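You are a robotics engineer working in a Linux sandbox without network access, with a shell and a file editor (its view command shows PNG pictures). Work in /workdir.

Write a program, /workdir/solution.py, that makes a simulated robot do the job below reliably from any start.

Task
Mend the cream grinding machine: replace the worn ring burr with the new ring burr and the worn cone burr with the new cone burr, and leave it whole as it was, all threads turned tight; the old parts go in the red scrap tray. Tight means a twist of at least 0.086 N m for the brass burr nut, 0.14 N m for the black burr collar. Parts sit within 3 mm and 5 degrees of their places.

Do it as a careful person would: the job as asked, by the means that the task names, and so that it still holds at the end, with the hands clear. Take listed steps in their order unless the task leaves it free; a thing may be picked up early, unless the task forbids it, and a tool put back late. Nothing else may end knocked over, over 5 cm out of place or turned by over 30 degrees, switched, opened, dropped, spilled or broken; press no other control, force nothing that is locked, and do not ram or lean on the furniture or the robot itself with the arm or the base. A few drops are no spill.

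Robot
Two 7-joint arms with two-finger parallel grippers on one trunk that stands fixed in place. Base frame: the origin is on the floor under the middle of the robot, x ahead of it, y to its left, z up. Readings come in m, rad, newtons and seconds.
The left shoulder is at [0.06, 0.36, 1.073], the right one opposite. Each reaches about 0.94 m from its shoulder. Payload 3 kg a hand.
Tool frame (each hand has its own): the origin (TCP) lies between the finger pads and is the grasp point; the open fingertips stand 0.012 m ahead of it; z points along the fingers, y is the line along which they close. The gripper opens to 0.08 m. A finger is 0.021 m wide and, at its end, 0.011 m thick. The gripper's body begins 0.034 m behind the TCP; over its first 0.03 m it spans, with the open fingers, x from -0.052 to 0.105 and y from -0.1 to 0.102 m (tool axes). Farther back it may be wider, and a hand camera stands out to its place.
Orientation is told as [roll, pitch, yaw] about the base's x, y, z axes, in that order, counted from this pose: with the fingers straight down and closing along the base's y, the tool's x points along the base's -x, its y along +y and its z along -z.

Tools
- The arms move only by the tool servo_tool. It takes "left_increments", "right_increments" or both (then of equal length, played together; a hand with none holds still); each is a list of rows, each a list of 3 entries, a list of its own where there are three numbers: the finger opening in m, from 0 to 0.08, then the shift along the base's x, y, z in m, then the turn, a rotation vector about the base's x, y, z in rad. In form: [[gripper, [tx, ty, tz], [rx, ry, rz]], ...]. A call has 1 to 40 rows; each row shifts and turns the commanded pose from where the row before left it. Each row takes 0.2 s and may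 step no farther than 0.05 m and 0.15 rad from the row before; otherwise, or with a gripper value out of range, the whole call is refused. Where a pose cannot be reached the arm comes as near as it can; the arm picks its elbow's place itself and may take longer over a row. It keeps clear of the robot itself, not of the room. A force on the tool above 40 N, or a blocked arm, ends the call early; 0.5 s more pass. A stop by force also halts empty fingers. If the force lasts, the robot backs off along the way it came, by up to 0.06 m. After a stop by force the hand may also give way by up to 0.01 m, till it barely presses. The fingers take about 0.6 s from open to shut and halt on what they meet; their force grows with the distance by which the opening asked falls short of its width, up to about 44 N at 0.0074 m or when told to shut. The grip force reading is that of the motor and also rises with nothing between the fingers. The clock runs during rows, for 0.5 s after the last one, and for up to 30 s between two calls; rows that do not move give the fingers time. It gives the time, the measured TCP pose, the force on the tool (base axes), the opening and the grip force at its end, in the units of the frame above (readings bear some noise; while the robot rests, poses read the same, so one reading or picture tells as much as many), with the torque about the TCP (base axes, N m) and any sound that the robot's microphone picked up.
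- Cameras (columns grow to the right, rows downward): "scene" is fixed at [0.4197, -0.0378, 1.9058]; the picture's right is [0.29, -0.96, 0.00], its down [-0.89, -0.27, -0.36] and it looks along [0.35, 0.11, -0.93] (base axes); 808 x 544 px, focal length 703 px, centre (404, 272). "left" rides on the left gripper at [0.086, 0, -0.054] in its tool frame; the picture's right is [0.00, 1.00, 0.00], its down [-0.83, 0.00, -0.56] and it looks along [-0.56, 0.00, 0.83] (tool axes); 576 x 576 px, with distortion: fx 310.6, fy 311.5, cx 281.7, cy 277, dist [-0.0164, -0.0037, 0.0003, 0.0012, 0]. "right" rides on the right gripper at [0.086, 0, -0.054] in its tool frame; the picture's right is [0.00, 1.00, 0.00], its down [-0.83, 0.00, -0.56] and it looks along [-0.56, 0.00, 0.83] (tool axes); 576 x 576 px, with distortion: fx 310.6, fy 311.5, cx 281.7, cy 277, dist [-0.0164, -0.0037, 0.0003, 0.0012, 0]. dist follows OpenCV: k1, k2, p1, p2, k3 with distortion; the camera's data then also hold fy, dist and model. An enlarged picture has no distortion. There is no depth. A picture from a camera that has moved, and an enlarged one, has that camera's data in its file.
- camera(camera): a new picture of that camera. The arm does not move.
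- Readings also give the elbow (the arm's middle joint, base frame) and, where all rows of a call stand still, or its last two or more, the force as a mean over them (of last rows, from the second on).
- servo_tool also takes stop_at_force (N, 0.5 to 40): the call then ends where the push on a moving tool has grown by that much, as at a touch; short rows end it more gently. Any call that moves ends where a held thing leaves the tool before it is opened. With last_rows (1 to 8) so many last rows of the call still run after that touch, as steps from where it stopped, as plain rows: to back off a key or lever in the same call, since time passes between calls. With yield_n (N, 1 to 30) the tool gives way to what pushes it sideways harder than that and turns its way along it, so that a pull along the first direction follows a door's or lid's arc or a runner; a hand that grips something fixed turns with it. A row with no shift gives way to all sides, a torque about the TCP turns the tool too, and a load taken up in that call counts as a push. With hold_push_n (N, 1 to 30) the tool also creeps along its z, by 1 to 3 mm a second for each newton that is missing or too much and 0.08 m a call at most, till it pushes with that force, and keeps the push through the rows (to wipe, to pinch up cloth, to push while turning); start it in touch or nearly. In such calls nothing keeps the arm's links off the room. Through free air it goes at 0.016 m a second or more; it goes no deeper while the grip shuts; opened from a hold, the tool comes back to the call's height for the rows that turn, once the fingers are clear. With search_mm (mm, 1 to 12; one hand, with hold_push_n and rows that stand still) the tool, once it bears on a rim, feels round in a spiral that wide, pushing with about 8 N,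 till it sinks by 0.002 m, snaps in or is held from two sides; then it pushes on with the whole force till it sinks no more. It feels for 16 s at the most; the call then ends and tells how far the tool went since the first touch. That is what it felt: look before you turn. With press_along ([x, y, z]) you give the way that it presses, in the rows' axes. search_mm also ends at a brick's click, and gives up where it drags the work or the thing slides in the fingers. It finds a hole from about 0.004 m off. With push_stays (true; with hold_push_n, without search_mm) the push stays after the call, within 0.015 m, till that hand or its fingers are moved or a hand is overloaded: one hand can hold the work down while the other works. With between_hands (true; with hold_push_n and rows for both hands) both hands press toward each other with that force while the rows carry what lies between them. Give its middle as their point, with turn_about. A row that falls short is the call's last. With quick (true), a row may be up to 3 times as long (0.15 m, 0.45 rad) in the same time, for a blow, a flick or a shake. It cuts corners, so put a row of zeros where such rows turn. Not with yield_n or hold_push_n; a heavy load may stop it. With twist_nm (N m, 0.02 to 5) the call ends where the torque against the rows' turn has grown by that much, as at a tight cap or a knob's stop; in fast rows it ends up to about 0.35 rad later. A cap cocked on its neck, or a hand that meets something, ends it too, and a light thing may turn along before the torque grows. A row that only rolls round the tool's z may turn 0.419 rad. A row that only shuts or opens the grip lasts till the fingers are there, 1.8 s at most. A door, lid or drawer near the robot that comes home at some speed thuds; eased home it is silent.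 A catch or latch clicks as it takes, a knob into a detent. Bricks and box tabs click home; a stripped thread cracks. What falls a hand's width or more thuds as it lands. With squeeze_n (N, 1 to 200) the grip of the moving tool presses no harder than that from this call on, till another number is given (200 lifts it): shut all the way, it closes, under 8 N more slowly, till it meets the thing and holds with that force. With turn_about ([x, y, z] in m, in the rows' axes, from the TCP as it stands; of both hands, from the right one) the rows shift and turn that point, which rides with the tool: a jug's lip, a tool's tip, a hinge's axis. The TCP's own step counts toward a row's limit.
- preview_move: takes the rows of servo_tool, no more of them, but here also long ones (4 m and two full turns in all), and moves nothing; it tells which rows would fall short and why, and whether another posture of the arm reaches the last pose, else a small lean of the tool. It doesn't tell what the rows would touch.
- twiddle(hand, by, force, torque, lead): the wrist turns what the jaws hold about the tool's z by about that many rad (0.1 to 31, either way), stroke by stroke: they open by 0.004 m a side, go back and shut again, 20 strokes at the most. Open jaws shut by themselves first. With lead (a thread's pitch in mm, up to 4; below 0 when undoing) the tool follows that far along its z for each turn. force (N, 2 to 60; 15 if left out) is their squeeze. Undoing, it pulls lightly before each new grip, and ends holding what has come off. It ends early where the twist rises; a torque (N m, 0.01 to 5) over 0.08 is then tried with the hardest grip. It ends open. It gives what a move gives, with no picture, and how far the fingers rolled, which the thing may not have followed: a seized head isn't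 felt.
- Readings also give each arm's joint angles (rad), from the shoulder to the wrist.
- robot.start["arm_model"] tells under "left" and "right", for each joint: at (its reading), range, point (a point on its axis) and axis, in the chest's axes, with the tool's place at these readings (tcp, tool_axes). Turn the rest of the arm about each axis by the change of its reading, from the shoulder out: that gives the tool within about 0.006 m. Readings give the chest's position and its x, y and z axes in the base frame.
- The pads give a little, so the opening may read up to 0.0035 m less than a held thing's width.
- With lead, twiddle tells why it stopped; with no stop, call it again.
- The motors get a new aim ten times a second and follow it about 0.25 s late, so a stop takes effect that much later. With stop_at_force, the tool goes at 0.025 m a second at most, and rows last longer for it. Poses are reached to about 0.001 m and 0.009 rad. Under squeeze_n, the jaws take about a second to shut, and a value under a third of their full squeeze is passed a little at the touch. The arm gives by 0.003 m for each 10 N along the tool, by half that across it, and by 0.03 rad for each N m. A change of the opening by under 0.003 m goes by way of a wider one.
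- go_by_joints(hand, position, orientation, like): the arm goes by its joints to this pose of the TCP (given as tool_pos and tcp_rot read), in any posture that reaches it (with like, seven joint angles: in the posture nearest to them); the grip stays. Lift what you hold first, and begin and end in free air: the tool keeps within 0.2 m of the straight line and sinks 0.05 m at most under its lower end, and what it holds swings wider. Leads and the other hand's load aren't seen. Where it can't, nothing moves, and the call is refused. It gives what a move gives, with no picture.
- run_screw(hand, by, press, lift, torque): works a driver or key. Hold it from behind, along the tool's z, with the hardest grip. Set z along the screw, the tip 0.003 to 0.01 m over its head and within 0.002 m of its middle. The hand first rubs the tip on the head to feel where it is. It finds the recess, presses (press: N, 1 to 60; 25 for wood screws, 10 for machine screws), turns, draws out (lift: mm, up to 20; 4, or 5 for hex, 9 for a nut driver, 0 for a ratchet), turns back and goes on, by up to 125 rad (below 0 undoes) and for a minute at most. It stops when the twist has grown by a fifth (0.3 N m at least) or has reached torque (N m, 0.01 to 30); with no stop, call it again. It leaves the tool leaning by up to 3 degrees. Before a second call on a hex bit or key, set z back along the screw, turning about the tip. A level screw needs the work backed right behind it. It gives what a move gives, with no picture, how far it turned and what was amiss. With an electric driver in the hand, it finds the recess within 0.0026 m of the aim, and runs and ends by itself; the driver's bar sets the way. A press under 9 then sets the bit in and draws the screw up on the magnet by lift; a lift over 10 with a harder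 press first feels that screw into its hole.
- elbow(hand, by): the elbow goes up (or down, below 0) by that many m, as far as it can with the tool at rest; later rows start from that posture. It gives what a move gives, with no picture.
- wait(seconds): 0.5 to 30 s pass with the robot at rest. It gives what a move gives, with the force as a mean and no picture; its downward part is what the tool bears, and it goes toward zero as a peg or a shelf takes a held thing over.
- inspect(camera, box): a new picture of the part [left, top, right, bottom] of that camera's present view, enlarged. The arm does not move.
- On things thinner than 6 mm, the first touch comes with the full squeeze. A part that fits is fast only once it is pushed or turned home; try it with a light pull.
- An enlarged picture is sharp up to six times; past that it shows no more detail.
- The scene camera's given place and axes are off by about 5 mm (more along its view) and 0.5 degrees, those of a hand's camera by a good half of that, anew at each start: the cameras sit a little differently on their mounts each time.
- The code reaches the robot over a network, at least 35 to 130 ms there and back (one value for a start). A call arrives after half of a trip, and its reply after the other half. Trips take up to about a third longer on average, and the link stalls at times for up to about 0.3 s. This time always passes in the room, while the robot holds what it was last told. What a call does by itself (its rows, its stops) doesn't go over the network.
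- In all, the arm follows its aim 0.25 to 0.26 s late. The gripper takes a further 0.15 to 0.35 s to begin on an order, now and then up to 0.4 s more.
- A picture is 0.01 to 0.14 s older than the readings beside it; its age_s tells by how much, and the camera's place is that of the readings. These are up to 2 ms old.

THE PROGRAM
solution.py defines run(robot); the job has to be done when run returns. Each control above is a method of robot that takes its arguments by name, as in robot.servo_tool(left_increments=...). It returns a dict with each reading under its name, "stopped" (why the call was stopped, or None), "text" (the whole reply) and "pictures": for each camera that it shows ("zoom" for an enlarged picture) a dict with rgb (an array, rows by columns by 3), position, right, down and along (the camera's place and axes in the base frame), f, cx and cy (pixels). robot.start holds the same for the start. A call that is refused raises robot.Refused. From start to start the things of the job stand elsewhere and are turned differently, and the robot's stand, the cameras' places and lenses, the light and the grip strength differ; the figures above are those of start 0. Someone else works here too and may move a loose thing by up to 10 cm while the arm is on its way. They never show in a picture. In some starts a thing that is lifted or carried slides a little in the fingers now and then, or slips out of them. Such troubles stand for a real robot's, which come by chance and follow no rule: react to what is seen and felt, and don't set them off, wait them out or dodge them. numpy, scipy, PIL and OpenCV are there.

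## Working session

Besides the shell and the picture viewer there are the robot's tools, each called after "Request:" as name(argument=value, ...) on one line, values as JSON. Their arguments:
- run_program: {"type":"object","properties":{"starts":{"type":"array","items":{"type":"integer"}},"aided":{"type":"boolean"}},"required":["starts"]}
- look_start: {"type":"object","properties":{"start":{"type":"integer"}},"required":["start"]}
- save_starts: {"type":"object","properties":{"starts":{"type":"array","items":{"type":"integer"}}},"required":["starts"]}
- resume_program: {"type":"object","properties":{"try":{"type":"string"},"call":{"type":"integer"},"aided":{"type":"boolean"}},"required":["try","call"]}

Start 0 reads:
time: 0.0
left_tool_pos: [0.6054, 0.2367, 1.1707]
left_tcp_rot: [0.0, 0.0, 0.0]
left_ft_force: [0.2, 0.0, 0.7]
left_torque: [-0.01, -0.03, -0.01]
left_width: 0.08
left_grasp_force: 0.0
left_joint angles: [0.099, -0.012, 0.122, 1.826, 0.002, 1.328, 0.222]
left_elbow: [0.1366, 0.3394, 1.3887]
right_tool_pos: [0.5519, -0.1899, 1.1594]
right_tcp_rot: [0.0, 0.0, 0.0]
right_ft_force: [0.0, 0.2, -0.2]
right_torque: [0.02, 0.0, 0.0]
right_width: 0.0799
right_grasp_force: 0.2
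right_joint angles: [0.227, -0.129, 0.101, 1.99, 0.014, 1.281, 0.323]
right_elbow: [0.0984, -0.3441, 1.3957]
chest position: [0.0001, -0.0, 1.0729]
chest axes: [[1.0, 0.0, 0.0], [0.0, 1.0, 0.0], [0.0, 0.0, 1.0]]
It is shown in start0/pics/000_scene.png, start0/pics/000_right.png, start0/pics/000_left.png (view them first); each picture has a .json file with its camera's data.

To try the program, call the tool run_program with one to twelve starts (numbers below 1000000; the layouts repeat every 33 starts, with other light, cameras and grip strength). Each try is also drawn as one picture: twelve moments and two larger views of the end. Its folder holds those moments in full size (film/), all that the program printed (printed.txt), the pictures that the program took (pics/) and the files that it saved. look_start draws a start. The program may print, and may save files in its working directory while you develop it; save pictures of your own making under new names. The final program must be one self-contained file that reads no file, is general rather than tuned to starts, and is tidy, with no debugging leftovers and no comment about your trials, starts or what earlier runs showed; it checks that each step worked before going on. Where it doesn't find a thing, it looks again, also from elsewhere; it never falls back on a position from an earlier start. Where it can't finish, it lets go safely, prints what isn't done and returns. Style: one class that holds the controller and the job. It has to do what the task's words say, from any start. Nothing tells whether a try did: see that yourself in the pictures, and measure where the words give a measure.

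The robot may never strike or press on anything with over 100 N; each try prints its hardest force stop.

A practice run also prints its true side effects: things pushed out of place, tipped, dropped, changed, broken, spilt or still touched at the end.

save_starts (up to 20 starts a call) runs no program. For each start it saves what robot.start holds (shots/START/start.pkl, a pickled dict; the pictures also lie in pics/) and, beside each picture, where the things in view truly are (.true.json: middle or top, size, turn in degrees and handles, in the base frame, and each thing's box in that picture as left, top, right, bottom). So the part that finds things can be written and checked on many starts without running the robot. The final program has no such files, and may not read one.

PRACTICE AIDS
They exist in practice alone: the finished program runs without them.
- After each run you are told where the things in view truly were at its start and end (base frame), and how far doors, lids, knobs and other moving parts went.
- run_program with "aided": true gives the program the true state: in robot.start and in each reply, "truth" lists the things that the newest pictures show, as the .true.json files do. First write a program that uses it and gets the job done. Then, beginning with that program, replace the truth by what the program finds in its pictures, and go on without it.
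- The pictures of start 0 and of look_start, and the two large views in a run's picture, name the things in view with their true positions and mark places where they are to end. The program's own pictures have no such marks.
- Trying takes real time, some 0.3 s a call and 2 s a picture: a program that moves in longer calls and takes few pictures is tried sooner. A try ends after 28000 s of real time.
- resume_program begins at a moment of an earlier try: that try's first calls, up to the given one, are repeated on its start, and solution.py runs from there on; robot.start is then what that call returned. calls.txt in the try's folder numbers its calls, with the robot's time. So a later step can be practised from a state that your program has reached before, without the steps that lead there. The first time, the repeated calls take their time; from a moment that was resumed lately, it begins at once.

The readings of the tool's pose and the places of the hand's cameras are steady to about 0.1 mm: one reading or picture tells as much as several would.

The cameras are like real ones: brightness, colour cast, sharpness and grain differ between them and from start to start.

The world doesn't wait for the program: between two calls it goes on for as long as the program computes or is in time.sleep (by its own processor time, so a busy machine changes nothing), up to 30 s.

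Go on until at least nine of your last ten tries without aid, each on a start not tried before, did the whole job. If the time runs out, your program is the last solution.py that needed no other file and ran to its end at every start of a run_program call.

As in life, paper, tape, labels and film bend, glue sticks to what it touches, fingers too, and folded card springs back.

```bash
cd /workdir; ls -laR . | head -50; cat start0/pics/*.json; nproc; free -g; python3 -c "import cv2, numpy, scipy; print(cv2.__version__, numpy.__version__, scipy.__version__)"
```

```text
.:
total 16
drwxr-xr-x  4 agent agent 4096 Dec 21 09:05 .
drwxr-xr-x 22 root  root  4096 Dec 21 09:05 ..
drwxr-xr-x  2 agent agent 4096 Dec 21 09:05 pics
drwxr-xr-x  3 agent agent 4096 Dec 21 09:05 start0

./pics:
total 8
drwxr-xr-x 2 agent agent 4096 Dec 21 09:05 .
drwxr-xr-x 4 agent agent 4096 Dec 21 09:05 ..

./start0:
total 12
drwxr-xr-x 3 agent agent 4096 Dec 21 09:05 .
drwxr-xr-x 4 agent agent 4096 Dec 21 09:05 ..
drwxr-xr-x 2 agent agent 4096 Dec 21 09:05 pics

./start0/pics:
total 1356
drwxr-xr-x 2 agent agent   4096 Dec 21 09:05 .
drwxr-xr-x 3 agent agent   4096 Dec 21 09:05 ..
-rw-r--r-- 1 agent agent    275 Jan  1  1970 000_left.json
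-rw-r--r-- 1 agent agent 368067 Jan  1  1970 000_left.png
-rw-r--r-- 1 agent agent    275 Jan  1  1970 000_right.json
-rw-r--r-- 1 agent agent 402717 Jan  1  1970 000_right.png
-rw-r--r-- 1 agent agent    199 Jan  1  1970 000_scene.json
-rw-r--r-- 1 agent agent 591286 Jan  1  1970 000_scene.png
{"position": [0.5195, 0.2377, 1.2237], "right": [0.0025, 1.0, -0.0001], "down": [0.8276, -0.002, 0.5612], "along": [0.5612, -0.0015, -0.8276], "f": 310.6, "cx": 281.7, "cy": 277.0, "fy": 311.5, "dist": [-0.0164, -0.0037, 0.0003, 0.0012, 0], "model": "radial", "age_s": 0.078}{"position": [0.4656, -0.1901, 1.2138], "right": [0.0022, 1.0, -0.0001], "down": [0.8278, -0.0018, 0.561], "along": [0.561, -0.0013, -0.8278], "f": 310.6, "cx": 281.7, "cy": 277.0, "fy": 311.5, "dist": [-0.0164, -0.0037, 0.0003, 0.0012, 0], "model": "radial", "age_s": 0.098}{"position": [0.4197, -0.0378, 1.9058], "right": [0.2906, -0.9569, 0.0], "down": [-0.8914, -0.2707, -0.3636], "along": [0.3479, 0.1057, -0.9315], "f": 703.1, "cx": 404.0, "cy": 272.0, "age_s": 0.095}2
               total        used        free      shared  buff/cache   available
Mem:               3           0           3           0           0           3
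Swap:              0           0           0
4.12.0 2.3.5 1.16.1
```

View /workdir/start0/pics/000_scene.png

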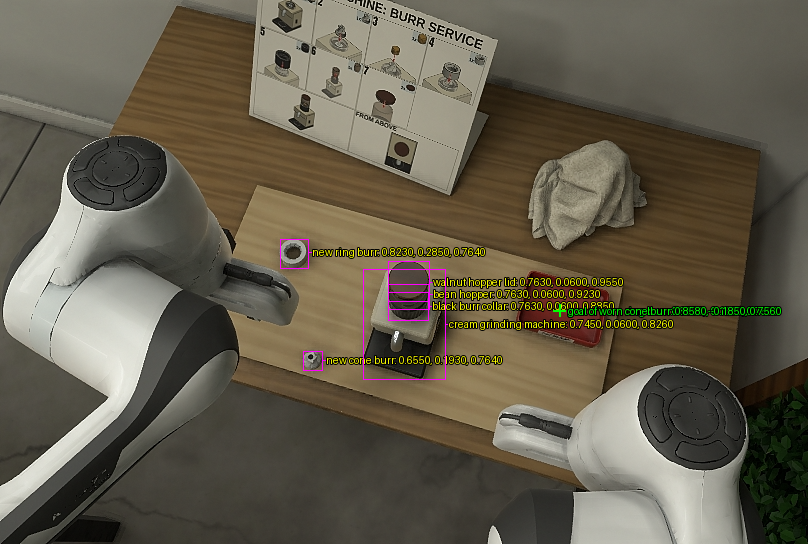

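View /workdir/start0/pics/000_right.png

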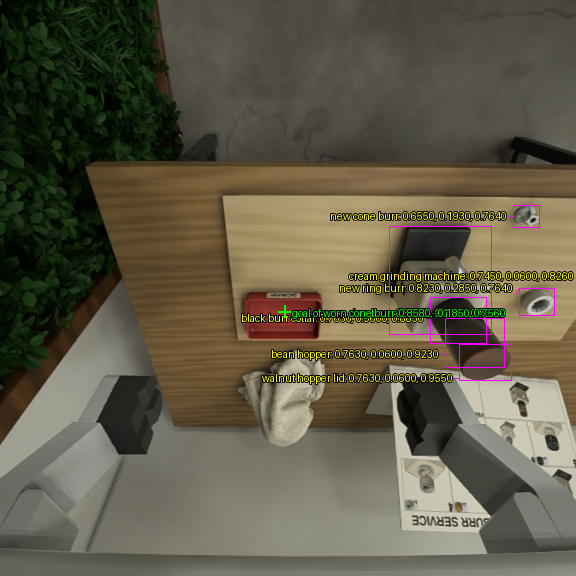

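View /workdir/start0/pics/000_left.png

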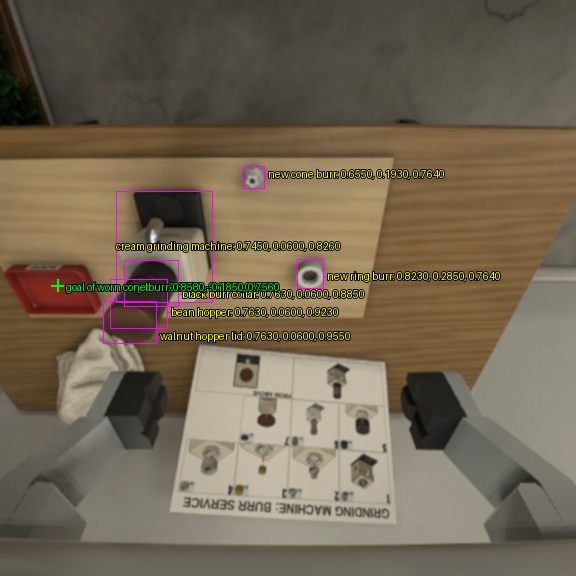

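Request:
save_starts(starts=[0,1,2,3,4,5,6,7,8,9,10,11,12,13,14,15,16,17,18,19])

```text
shots/0: start.pkl, pics/000_scene.true.json, pics/000_right.true.json, pics/000_left.true.json
shots/1: start.pkl, pics/000_scene.true.json, pics/000_right.true.json, pics/000_left.true.json
shots/2: start.pkl, pics/000_scene.true.json, pics/000_right.true.json, pics/000_left.true.json
shots/3: start.pkl, pics/000_scene.true.json, pics/000_right.true.json, pics/000_left.true.json
shots/4: start.pkl, pics/000_scene.true.json, pics/000_right.true.json, pics/000_left.true.json
shots/5: start.pkl, pics/000_scene.true.json, pics/000_right.true.json, pics/000_left.true.json
shots/6: start.pkl, pics/000_scene.true.json, pics/000_right.true.json, pics/000_left.true.json
shots/7: start.pkl, pics/000_scene.true.json, pics/000_right.true.json, pics/000_left.true.json
shots/8: start.pkl, pics/000_scene.true.json, pics/000_right.true.json, pics/000_left.true.json
shots/9: start.pkl, pics/000_scene.true.json, pics/000_right.true.json, pics/000_left.true.json
shots/10: start.pkl, pics/000_scene.true.json, pics/000_right.true.json, pics/000_left.true.json
shots/11: start.pkl, pics/000_scene.true.json, pics/000_right.true.json, pics/000_left.true.json
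shots/12: start.pkl, pics/000_scene.true.json, pics/000_right.true.json, pics/000_left.true.json
shots/13: start.pkl, pics/000_scene.true.json, pics/000_right.true.json, pics/000_left.true.json
shots/14: start.pkl, pics/000_scene.true.json, pics/000_right.true.json, pics/000_left.true.json
shots/15: start.pkl, pics/000_scene.true.json, pics/000_right.true.json, pics/000_left.true.json
shots/16: start.pkl, pics/000_scene.true.json, pics/000_right.true.json, pics/000_left.true.json
shots/17: start.pkl, pics/000_scene.true.json, pics/000_right.true.json, pics/000_left.true.json
shots/18: start.pkl, pics/000_scene.true.json, pics/000_right.true.json, pics/000_left.true.json
shots/19: start.pkl, pics/000_scene.true.json, pics/000_right.true.json, pics/000_left.true.json
```

```bash
cd /workdir; ls -R shots | head -40; cat shots/0/pics/*scene*.true.json
```

```text
shots:
0
1
10
11
12
13
14
15
16
17
18
19
2
3
4
5
6
7
8
9

shots/0:
pics
start.pkl

shots/0/pics:
000_left.json
000_left.png
000_left.true.json
000_right.json
000_right.png
000_right.true.json
000_scene.json
000_scene.png
000_scene.true.json

shots/1:
pics
start.pkl
{"time_s": 0.0, "things": [{"name": "new cone burr", "centre": [0.655, 0.193, 0.764], "size": [0.032, 0.032, 0.024], "yaw": -126.0, "tilt": 0, "foot_top_z": [0.752, 0.776], "box": [303, 351, 322, 370]}, {"name": "new ring burr", "centre": [0.823, 0.285, 0.764], "size": [0.046, 0.046, 0.024], "yaw": -32.0, "tilt": 0, "foot_top_z": [0.752, 0.776], "box": [280, 239, 308, 268]}, {"name": "bean hopper", "centre": [0.763, 0.06, 0.923], "size": [0.058, 0.058, 0.062], "yaw": -90.0, "tilt": 0, "foot_top_z": [0.892, 0.954], "box": [388, 284, 429, 309]}, {"name": "black burr collar", "centre": [0.763, 0.06, 0.885], "size": [0.06, 0.06, 0.038], "yaw": -90.0, "tilt":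 0, "foot_top_z": [0.866, 0.904], "box": [388, 292, 428, 320]}, {"name": "walnut hopper lid", "centre": [0.763, 0.06, 0.955], "size": [0.058, 0.058, 0.014], "yaw": -90.0, "tilt": 0, "foot_top_z": [0.948, 0.962], "box": [388, 261, 429, 301]}, {"name": "scrap", "top": [0.858, -0.185, 0.756], "size": [0.134, 0.094], "yaw": -90.0}, {"name": "cream grinding machine", "centre": [0.745, 0.06, 0.826], "size": [0.105, 0.14, 0.148], "yaw": -90.0, "tilt": 0, "foot_top_z": [0.752, 0.9], "box": [363, 269, 445, 379]}]}
```

Request:
save_starts(starts=[20,21,22,23,24,25,26,27,28,29,30,31,32,33,34,35,36,37,38,39])

```text
shots/20: start.pkl, pics/000_scene.true.json, pics/000_right.true.json, pics/000_left.true.json
shots/21: start.pkl, pics/000_scene.true.json, pics/000_right.true.json, pics/000_left.true.json
shots/22: start.pkl, pics/000_scene.true.json, pics/000_right.true.json, pics/000_left.true.json
shots/23: start.pkl, pics/000_scene.true.json, pics/000_right.true.json, pics/000_left.true.json
shots/24: start.pkl, pics/000_scene.true.json, pics/000_right.true.json, pics/000_left.true.json
shots/25: start.pkl, pics/000_scene.true.json, pics/000_right.true.json, pics/000_left.true.json
shots/26: start.pkl, pics/000_scene.true.json, pics/000_right.true.json, pics/000_left.true.json
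shots/27: start.pkl, pics/000_scene.true.json, pics/000_right.true.json, pics/000_left.true.json
shots/28: start.pkl, pics/000_scene.true.json, pics/000_right.true.json, pics/000_left.true.json
shots/29: start.pkl, pics/000_scene.true.json, pics/000_right.true.json, pics/000_left.true.json
shots/30: start.pkl, pics/000_scene.true.json, pics/000_right.true.json, pics/000_left.true.json
shots/31: start.pkl, pics/000_scene.true.json, pics/000_right.true.json, pics/000_left.true.json
shots/32: start.pkl, pics/000_scene.true.json, pics/000_right.true.json, pics/000_left.true.json
shots/33: start.pkl, pics/000_scene.true.json, pics/000_right.true.json, pics/000_left.true.json
shots/34: start.pkl, pics/000_scene.true.json, pics/000_right.true.json, pics/000_left.true.json
shots/35: start.pkl, pics/000_scene.true.json, pics/000_right.true.json, pics/000_left.true.json
shots/36: start.pkl, pics/000_scene.true.json, pics/000_right.true.json, pics/000_left.true.json
shots/37: start.pkl, pics/000_scene.true.json, pics/000_right.true.json, pics/000_left.true.json
shots/38: start.pkl, pics/000_scene.true.json, pics/000_right.true.json, pics/000_left.true.json
shots/39: start.pkl, pics/000_scene.true.json, pics/000_right.true.json, pics/000_left.true.json
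```

```bash
cd /workdir; python3 -c "
import pickle, json, numpy as np
s=pickle.load(open('shots/0/start.pkl','rb'))
for k,v in s.items():
    if k=='pictures':
        for c,p in v.items(): print(c,{a:(b.shape if hasattr(b,'shape') and a=='rgb' else b) for a,b in p.items()})
    else: print(k,repr(v))
for i in range(40):
    T={}
    for c in ['scene','left','right']:
        for t in json.load(open(f'shots/{i}/pics/000_{c}.true.json'))['things']: T[t['name']]=t
    s=pickle.load(open(f'shots/{i}/start.pkl','rb'))
    print(i, s['chest position'] if 'chest position' in s else '', s['left_tool_pos'], s['right_tool_pos'])
    for n,t in T.items():
        if n in('bean hopper','walnut hopper lid'): continue
        print('    ',n,t.get('centre',t.get('top')),t['size'],t['yaw'])
"
```

```text
stopped None
text 'time: 0.0\nleft_tool_pos: [0.6054, 0.2367, 1.1707]\nleft_tcp_rot: [0.0, 0.0, 0.0]\nleft_ft_force: [0.2, 0.0, 0.7]\nleft_torque: [-0.01, -0.03, -0.01]\nleft_width: 0.08\nleft_grasp_force: 0.0\nleft_joint angles: [0.099, -0.012, 0.122, 1.826, 0.002, 1.328, 0.222]\nleft_elbow: [0.1366, 0.3394, 1.3887]\nright_tool_pos: [0.5519, -0.1899, 1.1594]\nright_tcp_rot: [0.0, 0.0, 0.0]\nright_ft_force: [0.0, 0.2, -0.2]\nright_torque: [0.02, 0.0, 0.0]\nright_width: 0.0799\nright_grasp_force: 0.2\nright_joint angles: [0.227, -0.129, 0.101, 1.99, 0.014, 1.281, 0.323]\nright_elbow: [0.0984, -0.3441, 1.3957]\nchest position: [0.0001, -0.0, 1.0729]\nchest axes: [[1.0, 0.0, 0.0], [0.0, 1.0, 0.0], [0.0, 0.0, 1.0]]'
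time 0.0
left_tool_pos [0.6054, 0.2367, 1.1707]
left_tcp_rot [0.0, 0.0, 0.0]
left_ft_force [0.2, 0.0, 0.7]
left_torque [-0.01, -0.03, -0.01]
left_width 0.08
left_grasp_force 0.0
left_joint angles [0.099, -0.012, 0.122, 1.826, 0.002, 1.328, 0.222]
left_elbow [0.1366, 0.3394, 1.3887]
right_tool_pos [0.5519, -0.1899, 1.1594]
right_tcp_rot [0.0, 0.0, 0.0]
right_ft_force [0.0, 0.2, -0.2]
right_torque [0.02, 0.0, 0.0]
right_width 0.0799
right_grasp_force 0.2
right_joint angles [0.227, -0.129, 0.101, 1.99, 0.014, 1.281, 0.323]
right_elbow [0.0984, -0.3441, 1.3957]
chest position [0.0001, -0.0, 1.0729]
chest axes [[1.0, 0.0, 0.0], [0.0, 1.0, 0.0], [0.0, 0.0, 1.0]]
scene {'position': array([ 0.4197, -0.0378,  1.9058]), 'right': array([ 0.2906, -0.9569,  0.    ]), 'down': array([-0.8914, -0.2707, -0.3636]), 'along': array([ 0.3479,  0.1057, -0.9315]), 'f': 703.1, 'cx': 404.0, 'cy': 272.0, 'age_s': 0.095, 'rgb': (544, 808, 3)}
right {'position': array([ 0.4656, -0.1901,  1.2138]), 'right': array([ 2.2e-03,  1.0e+00, -1.0e-04]), 'down': array([ 0.8278, -0.0018,  0.561 ]), 'along': array([ 0.561 , -0.0013, -0.8278]), 'f': 310.6, 'cx': 281.7, 'cy': 277.0, 'fy': 311.5, 'dist': array([-0.0164, -0.0037,  0.0003,  0.0012,  0.    ]), 'model': 'radial', 'age_s': 0.098, 'rgb': (576, 576, 3)}
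left {'position': array([0.5195, 0.2377, 1.2237]), 'right': array([ 2.5e-03,  1.0e+00, -1.0e-04]), 'down': array([ 0.8276, -0.002 ,  0.5612]), 'along': array([ 0.5612, -0.0015, -0.8276]), 'f': 310.6, 'cx': 281.7, 'cy': 277.0, 'fy': 311.5, 'dist': array([-0.0164, -0.0037,  0.0003,  0.0012,  0.    ]), 'model': 'radial', 'age_s': 0.078, 'rgb': (576, 576, 3)}
arm_model {'left': {'at': [0.09983, -0.01222, 0.12182, 1.82614, 0.0014, 1.32732, 0.22113], 'range': [[-2.86234, 2.86234], [-1.72788, 1.72788], [-2.86234, 2.86234], [0.10472, 3.03687], [-2.86234, 2.86234], [-0.57596, 3.12414], [-3.64774, 2.07694]], 'point': [[0.06, 0.36, 0.0], [0.06, 0.36, 0.0], [0.0562, 0.3604, 0.316], [0.1366, 0.3422, 0.317], [0.5196, 0.256, 0.3046], [0.5196, 0.256, 0.3046], [0.6055, 0.2367, 0.1976]], 'axis': [[0.0, 0.0, -1.0], [0.0997, 0.995, 0.0], [0.0121, -0.0012, -0.9999], [0.2198, 0.9755, 0.0015], [-0.9469, 0.213, 0.2409], [0.2195, 0.9756, 0.0001], [-0.0002, 0.0, 1.0]], 'slides': [False, False, False, False, False, False, False], 'tcp': [0.6055, 0.2367, 0.0976], 'tool_axes': [[-1.0, 0.0001, -0.0002], [0.0001, 1.0, 0.0], [0.0002, 0.0, -1.0]]}, 'right': {'at': [0.22672, -0.13003, 0.10053, 1.98968, 0.01361, 1.28125, 0.32254], 'range': [[-2.86234, 2.86234], [-1.72788, 1.72788], [-2.86234, 2.86234], [0.10472, 3.03687], [-2.86234, 2.86234], [-0.57596, 3.12414], [-3.64774, 2.07694]], 'point': [[0.06, -0.36, 0.0], [0.06, -0.36, 0.0], [0.0201, -0.3692, 0.3133], [0.0975, -0.3429, 0.324], [0.4686, -0.2177, 0.2934], [0.4686, -0.2177, 0.2934], [0.552, -0.1898, 0.1864]], 'axis': [[0.0, 0.0, 1.0], [-0.2247, 0.9744, 0.0], [-0.1263, -0.0291, 0.9916], [-0.3205, 0.9472, -0.013], [0.909, 0.3037, -0.2855], [-0.3169, 0.9485, 0.0], [0.0, 0.0, -1.0]], 'slides': [False, False, False, False, False, False, False], 'tcp': [0.552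, -0.1898, 0.0864], 'tool_axes': [[-1.0, 0.0001, 0.0], [0.0001, 1.0, 0.0], [0.0, 0.0, -1.0]]}}
0 [0.0001, -0.0, 1.0729] [0.6054, 0.2367, 1.1707] [0.5519, -0.1899, 1.1594]
     new cone burr [0.655, 0.193, 0.764] [0.032, 0.032, 0.024] -126.0
     new ring burr [0.823, 0.285, 0.764] [0.046, 0.046, 0.024] -32.0
     black burr collar [0.763, 0.06, 0.885] [0.06, 0.06, 0.038] -90.0
     scrap [0.858, -0.185, 0.756] [0.134, 0.094] -90.0
     cream grinding machine [0.745, 0.06, 0.826] [0.105, 0.14, 0.148] -90.0
1 [-0.0001, -0.0001, 1.073] [0.5591, 0.2629, 1.2034] [0.6518, -0.2453, 1.1645]
     new cone burr [0.568, 0.128, 0.759] [0.032, 0.032, 0.024] -32.0
     new ring burr [0.727, 0.151, 0.764] [0.046, 0.046, 0.024] -79.0
     black burr collar [0.713, 0.01, 0.885] [0.06, 0.06, 0.038] -90.0
     scrap [0.808, -0.235, 0.756] [0.134, 0.094] -90.0
     red scrap tray [0.808, -0.235, 0.765] [0.14, 0.1, 0.026] -90.0
     cream grinding machine [0.695, 0.009, 0.826] [0.105, 0.14, 0.148] -90.0
2 [-0.0001, 0.0, 1.073] [0.5392, 0.321, 1.2337] [0.6265, -0.1788, 1.2274]
     new cone burr [0.649, 0.266, 0.764] [0.032, 0.032, 0.024] -123.0
     new ring burr [0.756, 0.156, 0.764] [0.046, 0.046, 0.024] 102.0
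     black burr collar [0.763, 0.06, 0.885] [0.06, 0.06, 0.038] -90.0
     scrap [0.858, -0.185, 0.756] [0.134, 0.094] -90.0
3 [-0.0, -0.0003, 1.0732] [0.63, 0.263, 1.1409] [0.507, -0.2771, 1.1809]
     new cone burr [0.75, 0.104, 0.764] [0.032, 0.032, 0.024] 14.0
     new ring burr [0.692, 0.204, 0.764] [0.046, 0.046, 0.024] -130.0
     black burr collar [0.763, -0.04, 0.885] [0.06, 0.06, 0.038] -90.0
     scrap [0.858, -0.285, 0.756] [0.134, 0.094] -90.0
4 [0.0001, -0.0001, 1.0731] [0.5196, 0.1897, 1.2009] [0.5777, -0.2408, 1.2197]
     new cone burr [0.744, 0.211, 0.764] [0.032, 0.032, 0.024] -43.0
     new ring burr [0.825, 0.164, 0.764] [0.046, 0.046, 0.024] -152.0
     black burr collar [0.763, -0.04, 0.885] [0.06, 0.06, 0.038] -90.0
     scrap [0.858, -0.285, 0.756] [0.134, 0.094] -90.0
5 [-0.0, -0.0001, 1.0731] [0.6175, 0.1813, 1.1306] [0.5502, -0.3015, 1.1531]
     new cone burr [0.759, 0.021, 0.764] [0.032, 0.032, 0.024] -59.0
     new ring burr [0.813, 0.113, 0.764] [0.046, 0.046, 0.024] -168.0
     black burr collar [0.713, -0.09, 0.885] [0.06, 0.06, 0.038] -90.0
     scrap [0.808, -0.335, 0.756] [0.134, 0.094] -90.0
     cream grinding machine [0.695, -0.09, 0.826] [0.105, 0.14, 0.148] -90.0
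6 [-0.0002, 0.0, 1.073] [0.5456, 0.1901, 1.2401] [0.581, -0.2648, 1.2021]
     new cone burr [0.833, 0.067, 0.764] [0.032, 0.032, 0.024] 75.0
     new ring burr [0.732, 0.213, 0.764] [0.046, 0.046, 0.024] -129.0
     black burr collar [0.763, -0.04, 0.885] [0.06, 0.06, 0.038] -90.0
     scrap [0.858, -0.285, 0.756] [0.134, 0.094] -90.0
7 [0.0001, -0.0002, 1.073] [0.5384, 0.1979, 1.2249] [0.5067, -0.1842, 1.2399]
     new cone burr [0.7, 0.257, 0.764] [0.032, 0.032, 0.024] -103.0
     new ring burr [0.836, 0.172, 0.764] [0.046, 0.046, 0.024] -38.0
     black burr collar [0.713, 0.01, 0.885] [0.06, 0.06, 0.038] -90.0
     scrap [0.808, -0.235, 0.756] [0.134, 0.094] -90.0
8 [0.0001, 0.0001, 1.0729] [0.6687, 0.1985, 1.1335] [0.6406, -0.2444, 1.1421]
     new cone burr [0.606, 0.157, 0.764] [0.032, 0.032, 0.024] -78.0
     new ring burr [0.662, 0.211, 0.764] [0.046, 0.046, 0.024] -3.0
     black burr collar [0.713, 0.01, 0.885] [0.06, 0.06, 0.038] -90.0
     scrap [0.808, -0.235, 0.756] [0.134, 0.094] -90.0
     cream grinding machine [0.695, 0.009, 0.826] [0.105, 0.14, 0.148] -90.0
     red scrap tray [0.808, -0.235, 0.765] [0.14, 0.1, 0.026] -90.0
     burr service board [0.733, 0.01, 0.746] [0.68, 0.31, 0.012] -90.0
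9 [0.0002, 0.0001, 1.0731] [0.6654, 0.1782, 1.2003] [0.5054, -0.2808, 1.1553]
     new cone burr [0.672, 0.129, 0.764] [0.032, 0.032, 0.024] 152.0
     new ring burr [0.737, 0.156, 0.764] [0.046, 0.046, 0.024] 111.0
     black burr collar [0.763, -0.04, 0.885] [0.06, 0.06, 0.038] -90.0
     scrap [0.858, -0.285, 0.756] [0.134, 0.094] -90.0
10 [-0.0002, 0.0, 1.0729] [0.5438, 0.2075, 1.1751] [0.5262, -0.2615, 1.1994]
     new cone burr [0.765, 0.15, 0.764] [0.032, 0.032, 0.024] -60.0
     new ring burr [0.785, 0.217, 0.764] [0.046, 0.046, 0.024] 0.0
     black burr collar [0.713, -0.04, 0.885] [0.06, 0.06, 0.038] -90.0
     scrap [0.808, -0.285, 0.756] [0.134, 0.094] -90.0
11 [0.0001, -0.0001, 1.0731] [0.5523, 0.1139, 1.1999] [0.5256, -0.3977, 1.1582]
     new cone burr [0.596, 0.075, 0.764] [0.032, 0.032, 0.024] 108.0
     new ring burr [0.688, 0.149, 0.764] [0.046, 0.046, 0.024] 8.0
     black burr collar [0.713, -0.09, 0.885] [0.06, 0.06, 0.038] -90.0
     scrap [0.808, -0.335, 0.756] [0.134, 0.094] -90.0
12 [-0.0, -0.0, 1.073] [0.5165, 0.3146, 1.1318] [0.5366, -0.1573, 1.2057]
     new cone burr [0.668, 0.245, 0.764] [0.032, 0.032, 0.024] -105.0
     new ring burr [0.568, 0.239, 0.76] [0.046, 0.046, 0.024] 64.0
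     black burr collar [0.713, 0.06, 0.885] [0.06, 0.06, 0.038] -90.0
     scrap [0.808, -0.185, 0.756] [0.134, 0.094] -90.0
13 [0.0001, -0.0001, 1.0729] [0.5709, 0.1847, 1.1901] [0.5065, -0.2228, 1.1699]
     new cone burr [0.631, 0.047, 0.764] [0.032, 0.032, 0.024] -83.0
     new ring burr [0.752, 0.195, 0.764] [0.046, 0.046, 0.024] -18.0
     black burr collar [0.763, -0.04, 0.885] [0.06, 0.06, 0.038] -90.0
     scrap [0.858, -0.285, 0.756] [0.134, 0.094] -90.0
14 [-0.0001, -0.0002, 1.0729] [0.4984, 0.2536, 1.2035] [0.5482, -0.2133, 1.1358]
     new cone burr [0.629, 0.177, 0.764] [0.032, 0.032, 0.024] -151.0
     new ring burr [0.844, 0.131, 0.764] [0.046, 0.046, 0.024] 36.0
     black burr collar [0.713, 0.01, 0.885] [0.06, 0.06, 0.038] -90.0
     scrap [0.808, -0.235, 0.756] [0.134, 0.094] -90.0
     cream grinding machine [0.695, 0.009, 0.826] [0.105, 0.14, 0.148] -90.0
15 [-0.0, 0.0, 1.073] [0.4904, 0.1568, 1.2315] [0.585, -0.3792, 1.1874]
     new cone burr [0.688, -0.08, 0.764] [0.032, 0.032, 0.024] -74.0
     new ring burr [0.647, 0.165, 0.764] [0.046, 0.046, 0.024] -131.0
     black burr collar [0.713, 0.01, 0.885] [0.06, 0.06, 0.038] -90.0
     scrap [0.808, -0.235, 0.756] [0.134, 0.094] -90.0
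16 [-0.0002, -0.0, 1.0732] [0.6279, 0.2659, 1.1356] [0.5742, -0.2425, 1.2304]
     new cone burr [0.61, 0.107, 0.764] [0.032, 0.032, 0.024] -24.0
     new ring burr [0.695, 0.246, 0.764] [0.046, 0.046, 0.024] 72.0
     black burr collar [0.713, 0.01, 0.885] [0.06, 0.06, 0.038] -90.0
     scrap [0.808, -0.235, 0.756] [0.134, 0.094] -90.0
     cream grinding machine [0.695, 0.009, 0.826] [0.105, 0.14, 0.148] -90.0
17 [0.0001, -0.0, 1.0731] [0.5429, 0.1929, 1.1579] [0.5366, -0.1875, 1.1482]
     new cone burr [0.611, 0.202, 0.764] [0.032, 0.032, 0.024] 51.0
     new ring burr [0.831, 0.114, 0.764] [0.046, 0.046, 0.024] -46.0
     black burr collar [0.713, 0.01, 0.885] [0.06, 0.06, 0.038] -90.0
     scrap [0.808, -0.235, 0.756] [0.134, 0.094] -90.0
     cream grinding machine [0.695, 0.01, 0.826] [0.105, 0.14, 0.148] -90.0
18 [0.0, -0.0001, 1.0729] [0.5853, 0.2557, 1.196] [0.6343, -0.2812, 1.2331]
     new cone burr [0.76, 0.257, 0.764] [0.032, 0.032, 0.024] 20.0
     new ring burr [0.721, 0.153, 0.764] [0.046, 0.046, 0.024] 50.0
     black burr collar [0.763, 0.01, 0.885] [0.06, 0.06, 0.038] -90.0
     scrap [0.858, -0.235, 0.756] [0.134, 0.094] -90.0
19 [-0.0, 0.0001, 1.0731] [0.5814, 0.3524, 1.1621] [0.6275, -0.2305, 1.2372]
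     new cone burr [0.679, 0.19, 0.764] [0.032, 0.032, 0.024] 61.0
     new ring burr [0.729, 0.3, 0.764] [0.046, 0.046, 0.024] -139.0
     black burr collar [0.763, 0.06, 0.885] [0.06, 0.06, 0.038] -90.0
     scrap [0.858, -0.185, 0.756] [0.134, 0.094] -90.0
20 [-0.0002, 0.0002, 1.073] [0.5422, 0.2131, 1.2027] [0.5205, -0.2875, 1.1663]
     new cone burr [0.831, 0.117, 0.764] [0.032, 0.032, 0.024] 149.0
     new ring burr [0.733, 0.107, 0.764] [0.046, 0.046, 0.024] 89.0
     black burr collar [0.713, -0.04, 0.885] [0.06, 0.06, 0.038] -90.0
     scrap [0.808, -0.285, 0.756] [0.134, 0.094] -90.0
21 [-0.0001, 0.0001, 1.073] [0.5195, 0.229, 1.1769] [0.5247, -0.1935, 1.1839]
     new cone burr [0.587, 0.06, 0.764] [0.032, 0.032, 0.024] -82.0
     new ring burr [0.819, 0.008, 0.764] [0.046, 0.046, 0.024] -33.0
     black burr collar [0.713, 0.01, 0.885] [0.06, 0.06, 0.038] -90.0
     scrap [0.808, -0.235, 0.756] [0.134, 0.094] -90.0
22 [0.0001, 0.0001, 1.073] [0.5518, 0.2104, 1.1318] [0.4943, -0.2495, 1.2071]
     new cone burr [0.848, 0.205, 0.764] [0.032, 0.032, 0.024] 116.0
     new ring burr [0.693, 0.266, 0.764] [0.046, 0.046, 0.024] -13.0
     black burr collar [0.713, 0.01, 0.885] [0.06, 0.06, 0.038] -90.0
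     scrap [0.808, -0.235, 0.756] [0.134, 0.094] -90.0
     cream grinding machine [0.695, 0.009, 0.826] [0.105, 0.14, 0.148] -90.0
23 [0.0001, 0.0001, 1.073] [0.5416, 0.2797, 1.1317] [0.5282, -0.274, 1.2216]
     new cone burr [0.79, 0.233, 0.764] [0.032, 0.032, 0.024] 124.0
     new ring burr [0.791, 0.127, 0.764] [0.046, 0.046, 0.024] 58.0
     black burr collar [0.763, 0.01, 0.885] [0.06, 0.06, 0.038] -90.0
     scrap [0.858, -0.235, 0.756] [0.134, 0.094] -90.0
24 [0.0, -0.0, 1.0729] [0.6147, 0.2724, 1.1862] [0.615, -0.3046, 1.1651]
     new cone burr [0.795, 0.235, 0.764] [0.032, 0.032, 0.024] 171.0
     new ring burr [0.673, 0.168, 0.764] [0.046, 0.046, 0.024] 54.0
     black burr collar [0.763, 0.01, 0.885] [0.06, 0.06, 0.038] -90.0
     scrap [0.858, -0.235, 0.756] [0.134, 0.094] -90.0
25 [-0.0001, -0.0002, 1.0731] [0.4477, 0.2775, 1.1318] [0.5685, -0.246, 1.2235]
     new cone burr [0.608, 0.222, 0.764] [0.032, 0.032, 0.024] 82.0
     new ring burr [0.807, 0.173, 0.764] [0.046, 0.046, 0.024] -14.0
     black burr collar [0.713, 0.06, 0.885] [0.06, 0.06, 0.038] -90.0
     scrap [0.808, -0.185, 0.756] [0.134, 0.094] -90.0
26 [0.0002, 0.0002, 1.0731] [0.5995, 0.3004, 1.1646] [0.6201, -0.2997, 1.234]
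     new cone burr [0.789, 0.239, 0.764] [0.032, 0.032, 0.024] 102.0
     new ring burr [0.745, 0.127, 0.764] [0.046, 0.046, 0.024] -172.0
     black burr collar [0.713, 0.01, 0.885] [0.06, 0.06, 0.038] -90.0
     scrap [0.808, -0.235, 0.756] [0.134, 0.094] -90.0
27 [-0.0001, 0.0, 1.0729] [0.4858, 0.2002, 1.1814] [0.5926, -0.2917, 1.1954]
     new cone burr [0.665, 0.114, 0.764] [0.032, 0.032, 0.024] 45.0
     new ring burr [0.636, 0.254, 0.764] [0.046, 0.046, 0.024] -81.0
     black burr collar [0.713, 0.01, 0.885] [0.06, 0.06, 0.038] -90.0
     scrap [0.808, -0.235, 0.756] [0.134, 0.094] -90.0
28 [-0.0003, -0.0001, 1.0731] [0.5316, 0.2314, 1.2247] [0.4737, -0.2076, 1.1464]
     new cone burr [0.592, 0.12, 0.764] [0.032, 0.032, 0.024] 68.0
     new ring burr [0.768, 0.124, 0.764] [0.046, 0.046, 0.024] 28.0
     black burr collar [0.713, 0.01, 0.885] [0.06, 0.06, 0.038] -90.0
     scrap [0.808, -0.235, 0.756] [0.134, 0.094] -90.0
29 [-0.0001, 0.0001, 1.0731] [0.5116, 0.1493, 1.1742] [0.6169, -0.2844, 1.1835]
     new cone burr [0.603, 0.137, 0.764] [0.032, 0.032, 0.024] -36.0
     new ring burr [0.734, 0.244, 0.764] [0.046, 0.046, 0.024] -101.0
     black burr collar [0.713, 0.01, 0.885] [0.06, 0.06, 0.038] -90.0
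     scrap [0.808, -0.235, 0.756] [0.134, 0.094] -90.0
     cream grinding machine [0.695, 0.009, 0.826] [0.105, 0.14, 0.148] -90.0
30 [0.0, 0.0, 1.073] [0.525, 0.2054, 1.2112] [0.4761, -0.2518, 1.1307]
     new cone burr [0.799, 0.225, 0.764] [0.032, 0.032, 0.024] -134.0
     new ring burr [0.84, 0.106, 0.764] [0.046, 0.046, 0.024] 6.0
     black burr collar [0.763, -0.04, 0.885] [0.06, 0.06, 0.038] -90.0
     scrap [0.858, -0.285, 0.756] [0.134, 0.094] -90.0
31 [0.0, 0.0001, 1.0729] [0.6016, 0.2467, 1.1829] [0.5523, -0.2331, 1.1416]
     new cone burr [0.656, 0.252, 0.764] [0.032, 0.032, 0.024] 38.0
     new ring burr [0.733, 0.304, 0.764] [0.046, 0.046, 0.024] -127.0
     black burr collar [0.713, 0.06, 0.885] [0.06, 0.06, 0.038] -90.0
     scrap [0.808, -0.185, 0.756] [0.134, 0.094] -90.0
     cream grinding machine [0.695, 0.06, 0.826] [0.105, 0.14, 0.148] -90.0
32 [-0.0, 0.0, 1.073] [0.4964, 0.2125, 1.1703] [0.5991, -0.3508, 1.1872]
     new cone burr [0.806, 0.061, 0.764] [0.032, 0.032, 0.024] 150.0
     new ring burr [0.799, 0.177, 0.764] [0.046, 0.046, 0.024] -113.0
     black burr collar [0.763, -0.04, 0.885] [0.06, 0.06, 0.038] -90.0
     scrap [0.858, -0.285, 0.756] [0.134, 0.094] -90.0
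33 [0.0, -0.0001, 1.073] [0.6564, 0.2387, 1.169] [0.5203, -0.1782, 1.1665]
     new cone burr [0.655, 0.193, 0.764] [0.032, 0.032, 0.024] -126.0
     new ring burr [0.823, 0.285, 0.764] [0.046, 0.046, 0.024] -32.0
     black burr collar [0.763, 0.06, 0.885] [0.06, 0.06, 0.038] -90.0
     scrap [0.858, -0.185, 0.756] [0.134, 0.094] -90.0
     cream grinding machine [0.745, 0.059, 0.826] [0.105, 0.14, 0.148] -90.0
34 [0.0001, -0.0001, 1.0731] [0.4874, 0.2324, 1.1662] [0.4858, -0.1887, 1.1472]
     new cone burr [0.568, 0.128, 0.759] [0.032, 0.032, 0.024] -32.0
     new ring burr [0.727, 0.151, 0.764] [0.046, 0.046, 0.024] -79.0
     black burr collar [0.713, 0.01, 0.885] [0.06, 0.06, 0.038] -90.0
     scrap [0.808, -0.235, 0.756] [0.134, 0.094] -90.0
35 [0.0, -0.0001, 1.0729] [0.4716, 0.275, 1.1618] [0.6146, -0.1691, 1.1862]
     new cone burr [0.649, 0.266, 0.764] [0.032, 0.032, 0.024] -123.0
     new ring burr [0.756, 0.156, 0.764] [0.046, 0.046, 0.024] 102.0
     black burr collar [0.763, 0.06, 0.885] [0.06, 0.06, 0.038] -90.0
     scrap [0.858, -0.185, 0.756] [0.134, 0.094] -90.0
36 [-0.0001, 0.0002, 1.073] [0.5463, 0.2176, 1.1755] [0.4496, -0.2874, 1.2102]
     new cone burr [0.75, 0.104, 0.764] [0.032, 0.032, 0.024] 14.0
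     new ring burr [0.692, 0.204, 0.764] [0.046, 0.046, 0.024] -130.0
     black burr collar [0.763, -0.04, 0.885] [0.06, 0.06, 0.038] -90.0
     scrap [0.858, -0.285, 0.756] [0.134, 0.094] -90.0
37 [-0.0001, 0.0, 1.073] [0.4868, 0.1669, 1.1948] [0.4889, -0.1823, 1.1729]
     new cone burr [0.744, 0.211, 0.764] [0.032, 0.032, 0.024] -43.0
     new ring burr [0.825, 0.164, 0.764] [0.046, 0.046, 0.024] -152.0
     black burr collar [0.763, -0.04, 0.885] [0.06, 0.06, 0.038] -90.0
     scrap [0.858, -0.285, 0.756] [0.134, 0.094] -90.0
38 [0.0001, 0.0001, 1.0728] [0.6218, 0.2203, 1.2255] [0.4527, -0.3182, 1.2086]
     new cone burr [0.759, 0.021, 0.764] [0.032, 0.032, 0.024] -59.0
     new ring burr [0.813, 0.113, 0.764] [0.046, 0.046, 0.024] -168.0
     black burr collar [0.713, -0.09, 0.885] [0.06, 0.06, 0.038] -90.0
     scrap [0.808, -0.335, 0.756] [0.134, 0.094] -90.0
39 [-0.0, -0.0001, 1.073] [0.5893, 0.2248, 1.1602] [0.5034, -0.3241, 1.2018]
     new cone burr [0.833, 0.067, 0.764] [0.032, 0.032, 0.024] 75.0
     new ring burr [0.732, 0.213, 0.764] [0.046, 0.046, 0.024] -129.0
     black burr collar [0.763, -0.04, 0.885] [0.06, 0.06, 0.038] -90.0
     scrap [0.858, -0.285, 0.756] [0.134, 0.094] -90.0
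```

```bash
cd /workdir; mkdir -p v; python3 -c "
import cv2, numpy as np
for k in range(3):
    ims=[cv2.resize(cv2.imread(f'shots/{i}/pics/000_scene.png'),(606,408),interpolation=cv2.INTER_AREA) for i in range(k*12,k*12+12)]
    for j,im in enumerate(ims): cv2.putText(im,str(k*12+j),(5,25),0,0.9,(0,255,255),2)
    cv2.imwrite(f'v/scenes{k}.png',np.vstack([np.hstack(ims[r*3:r*3+3]) for r in range(4)]))
"
```

```text
(no output)
```

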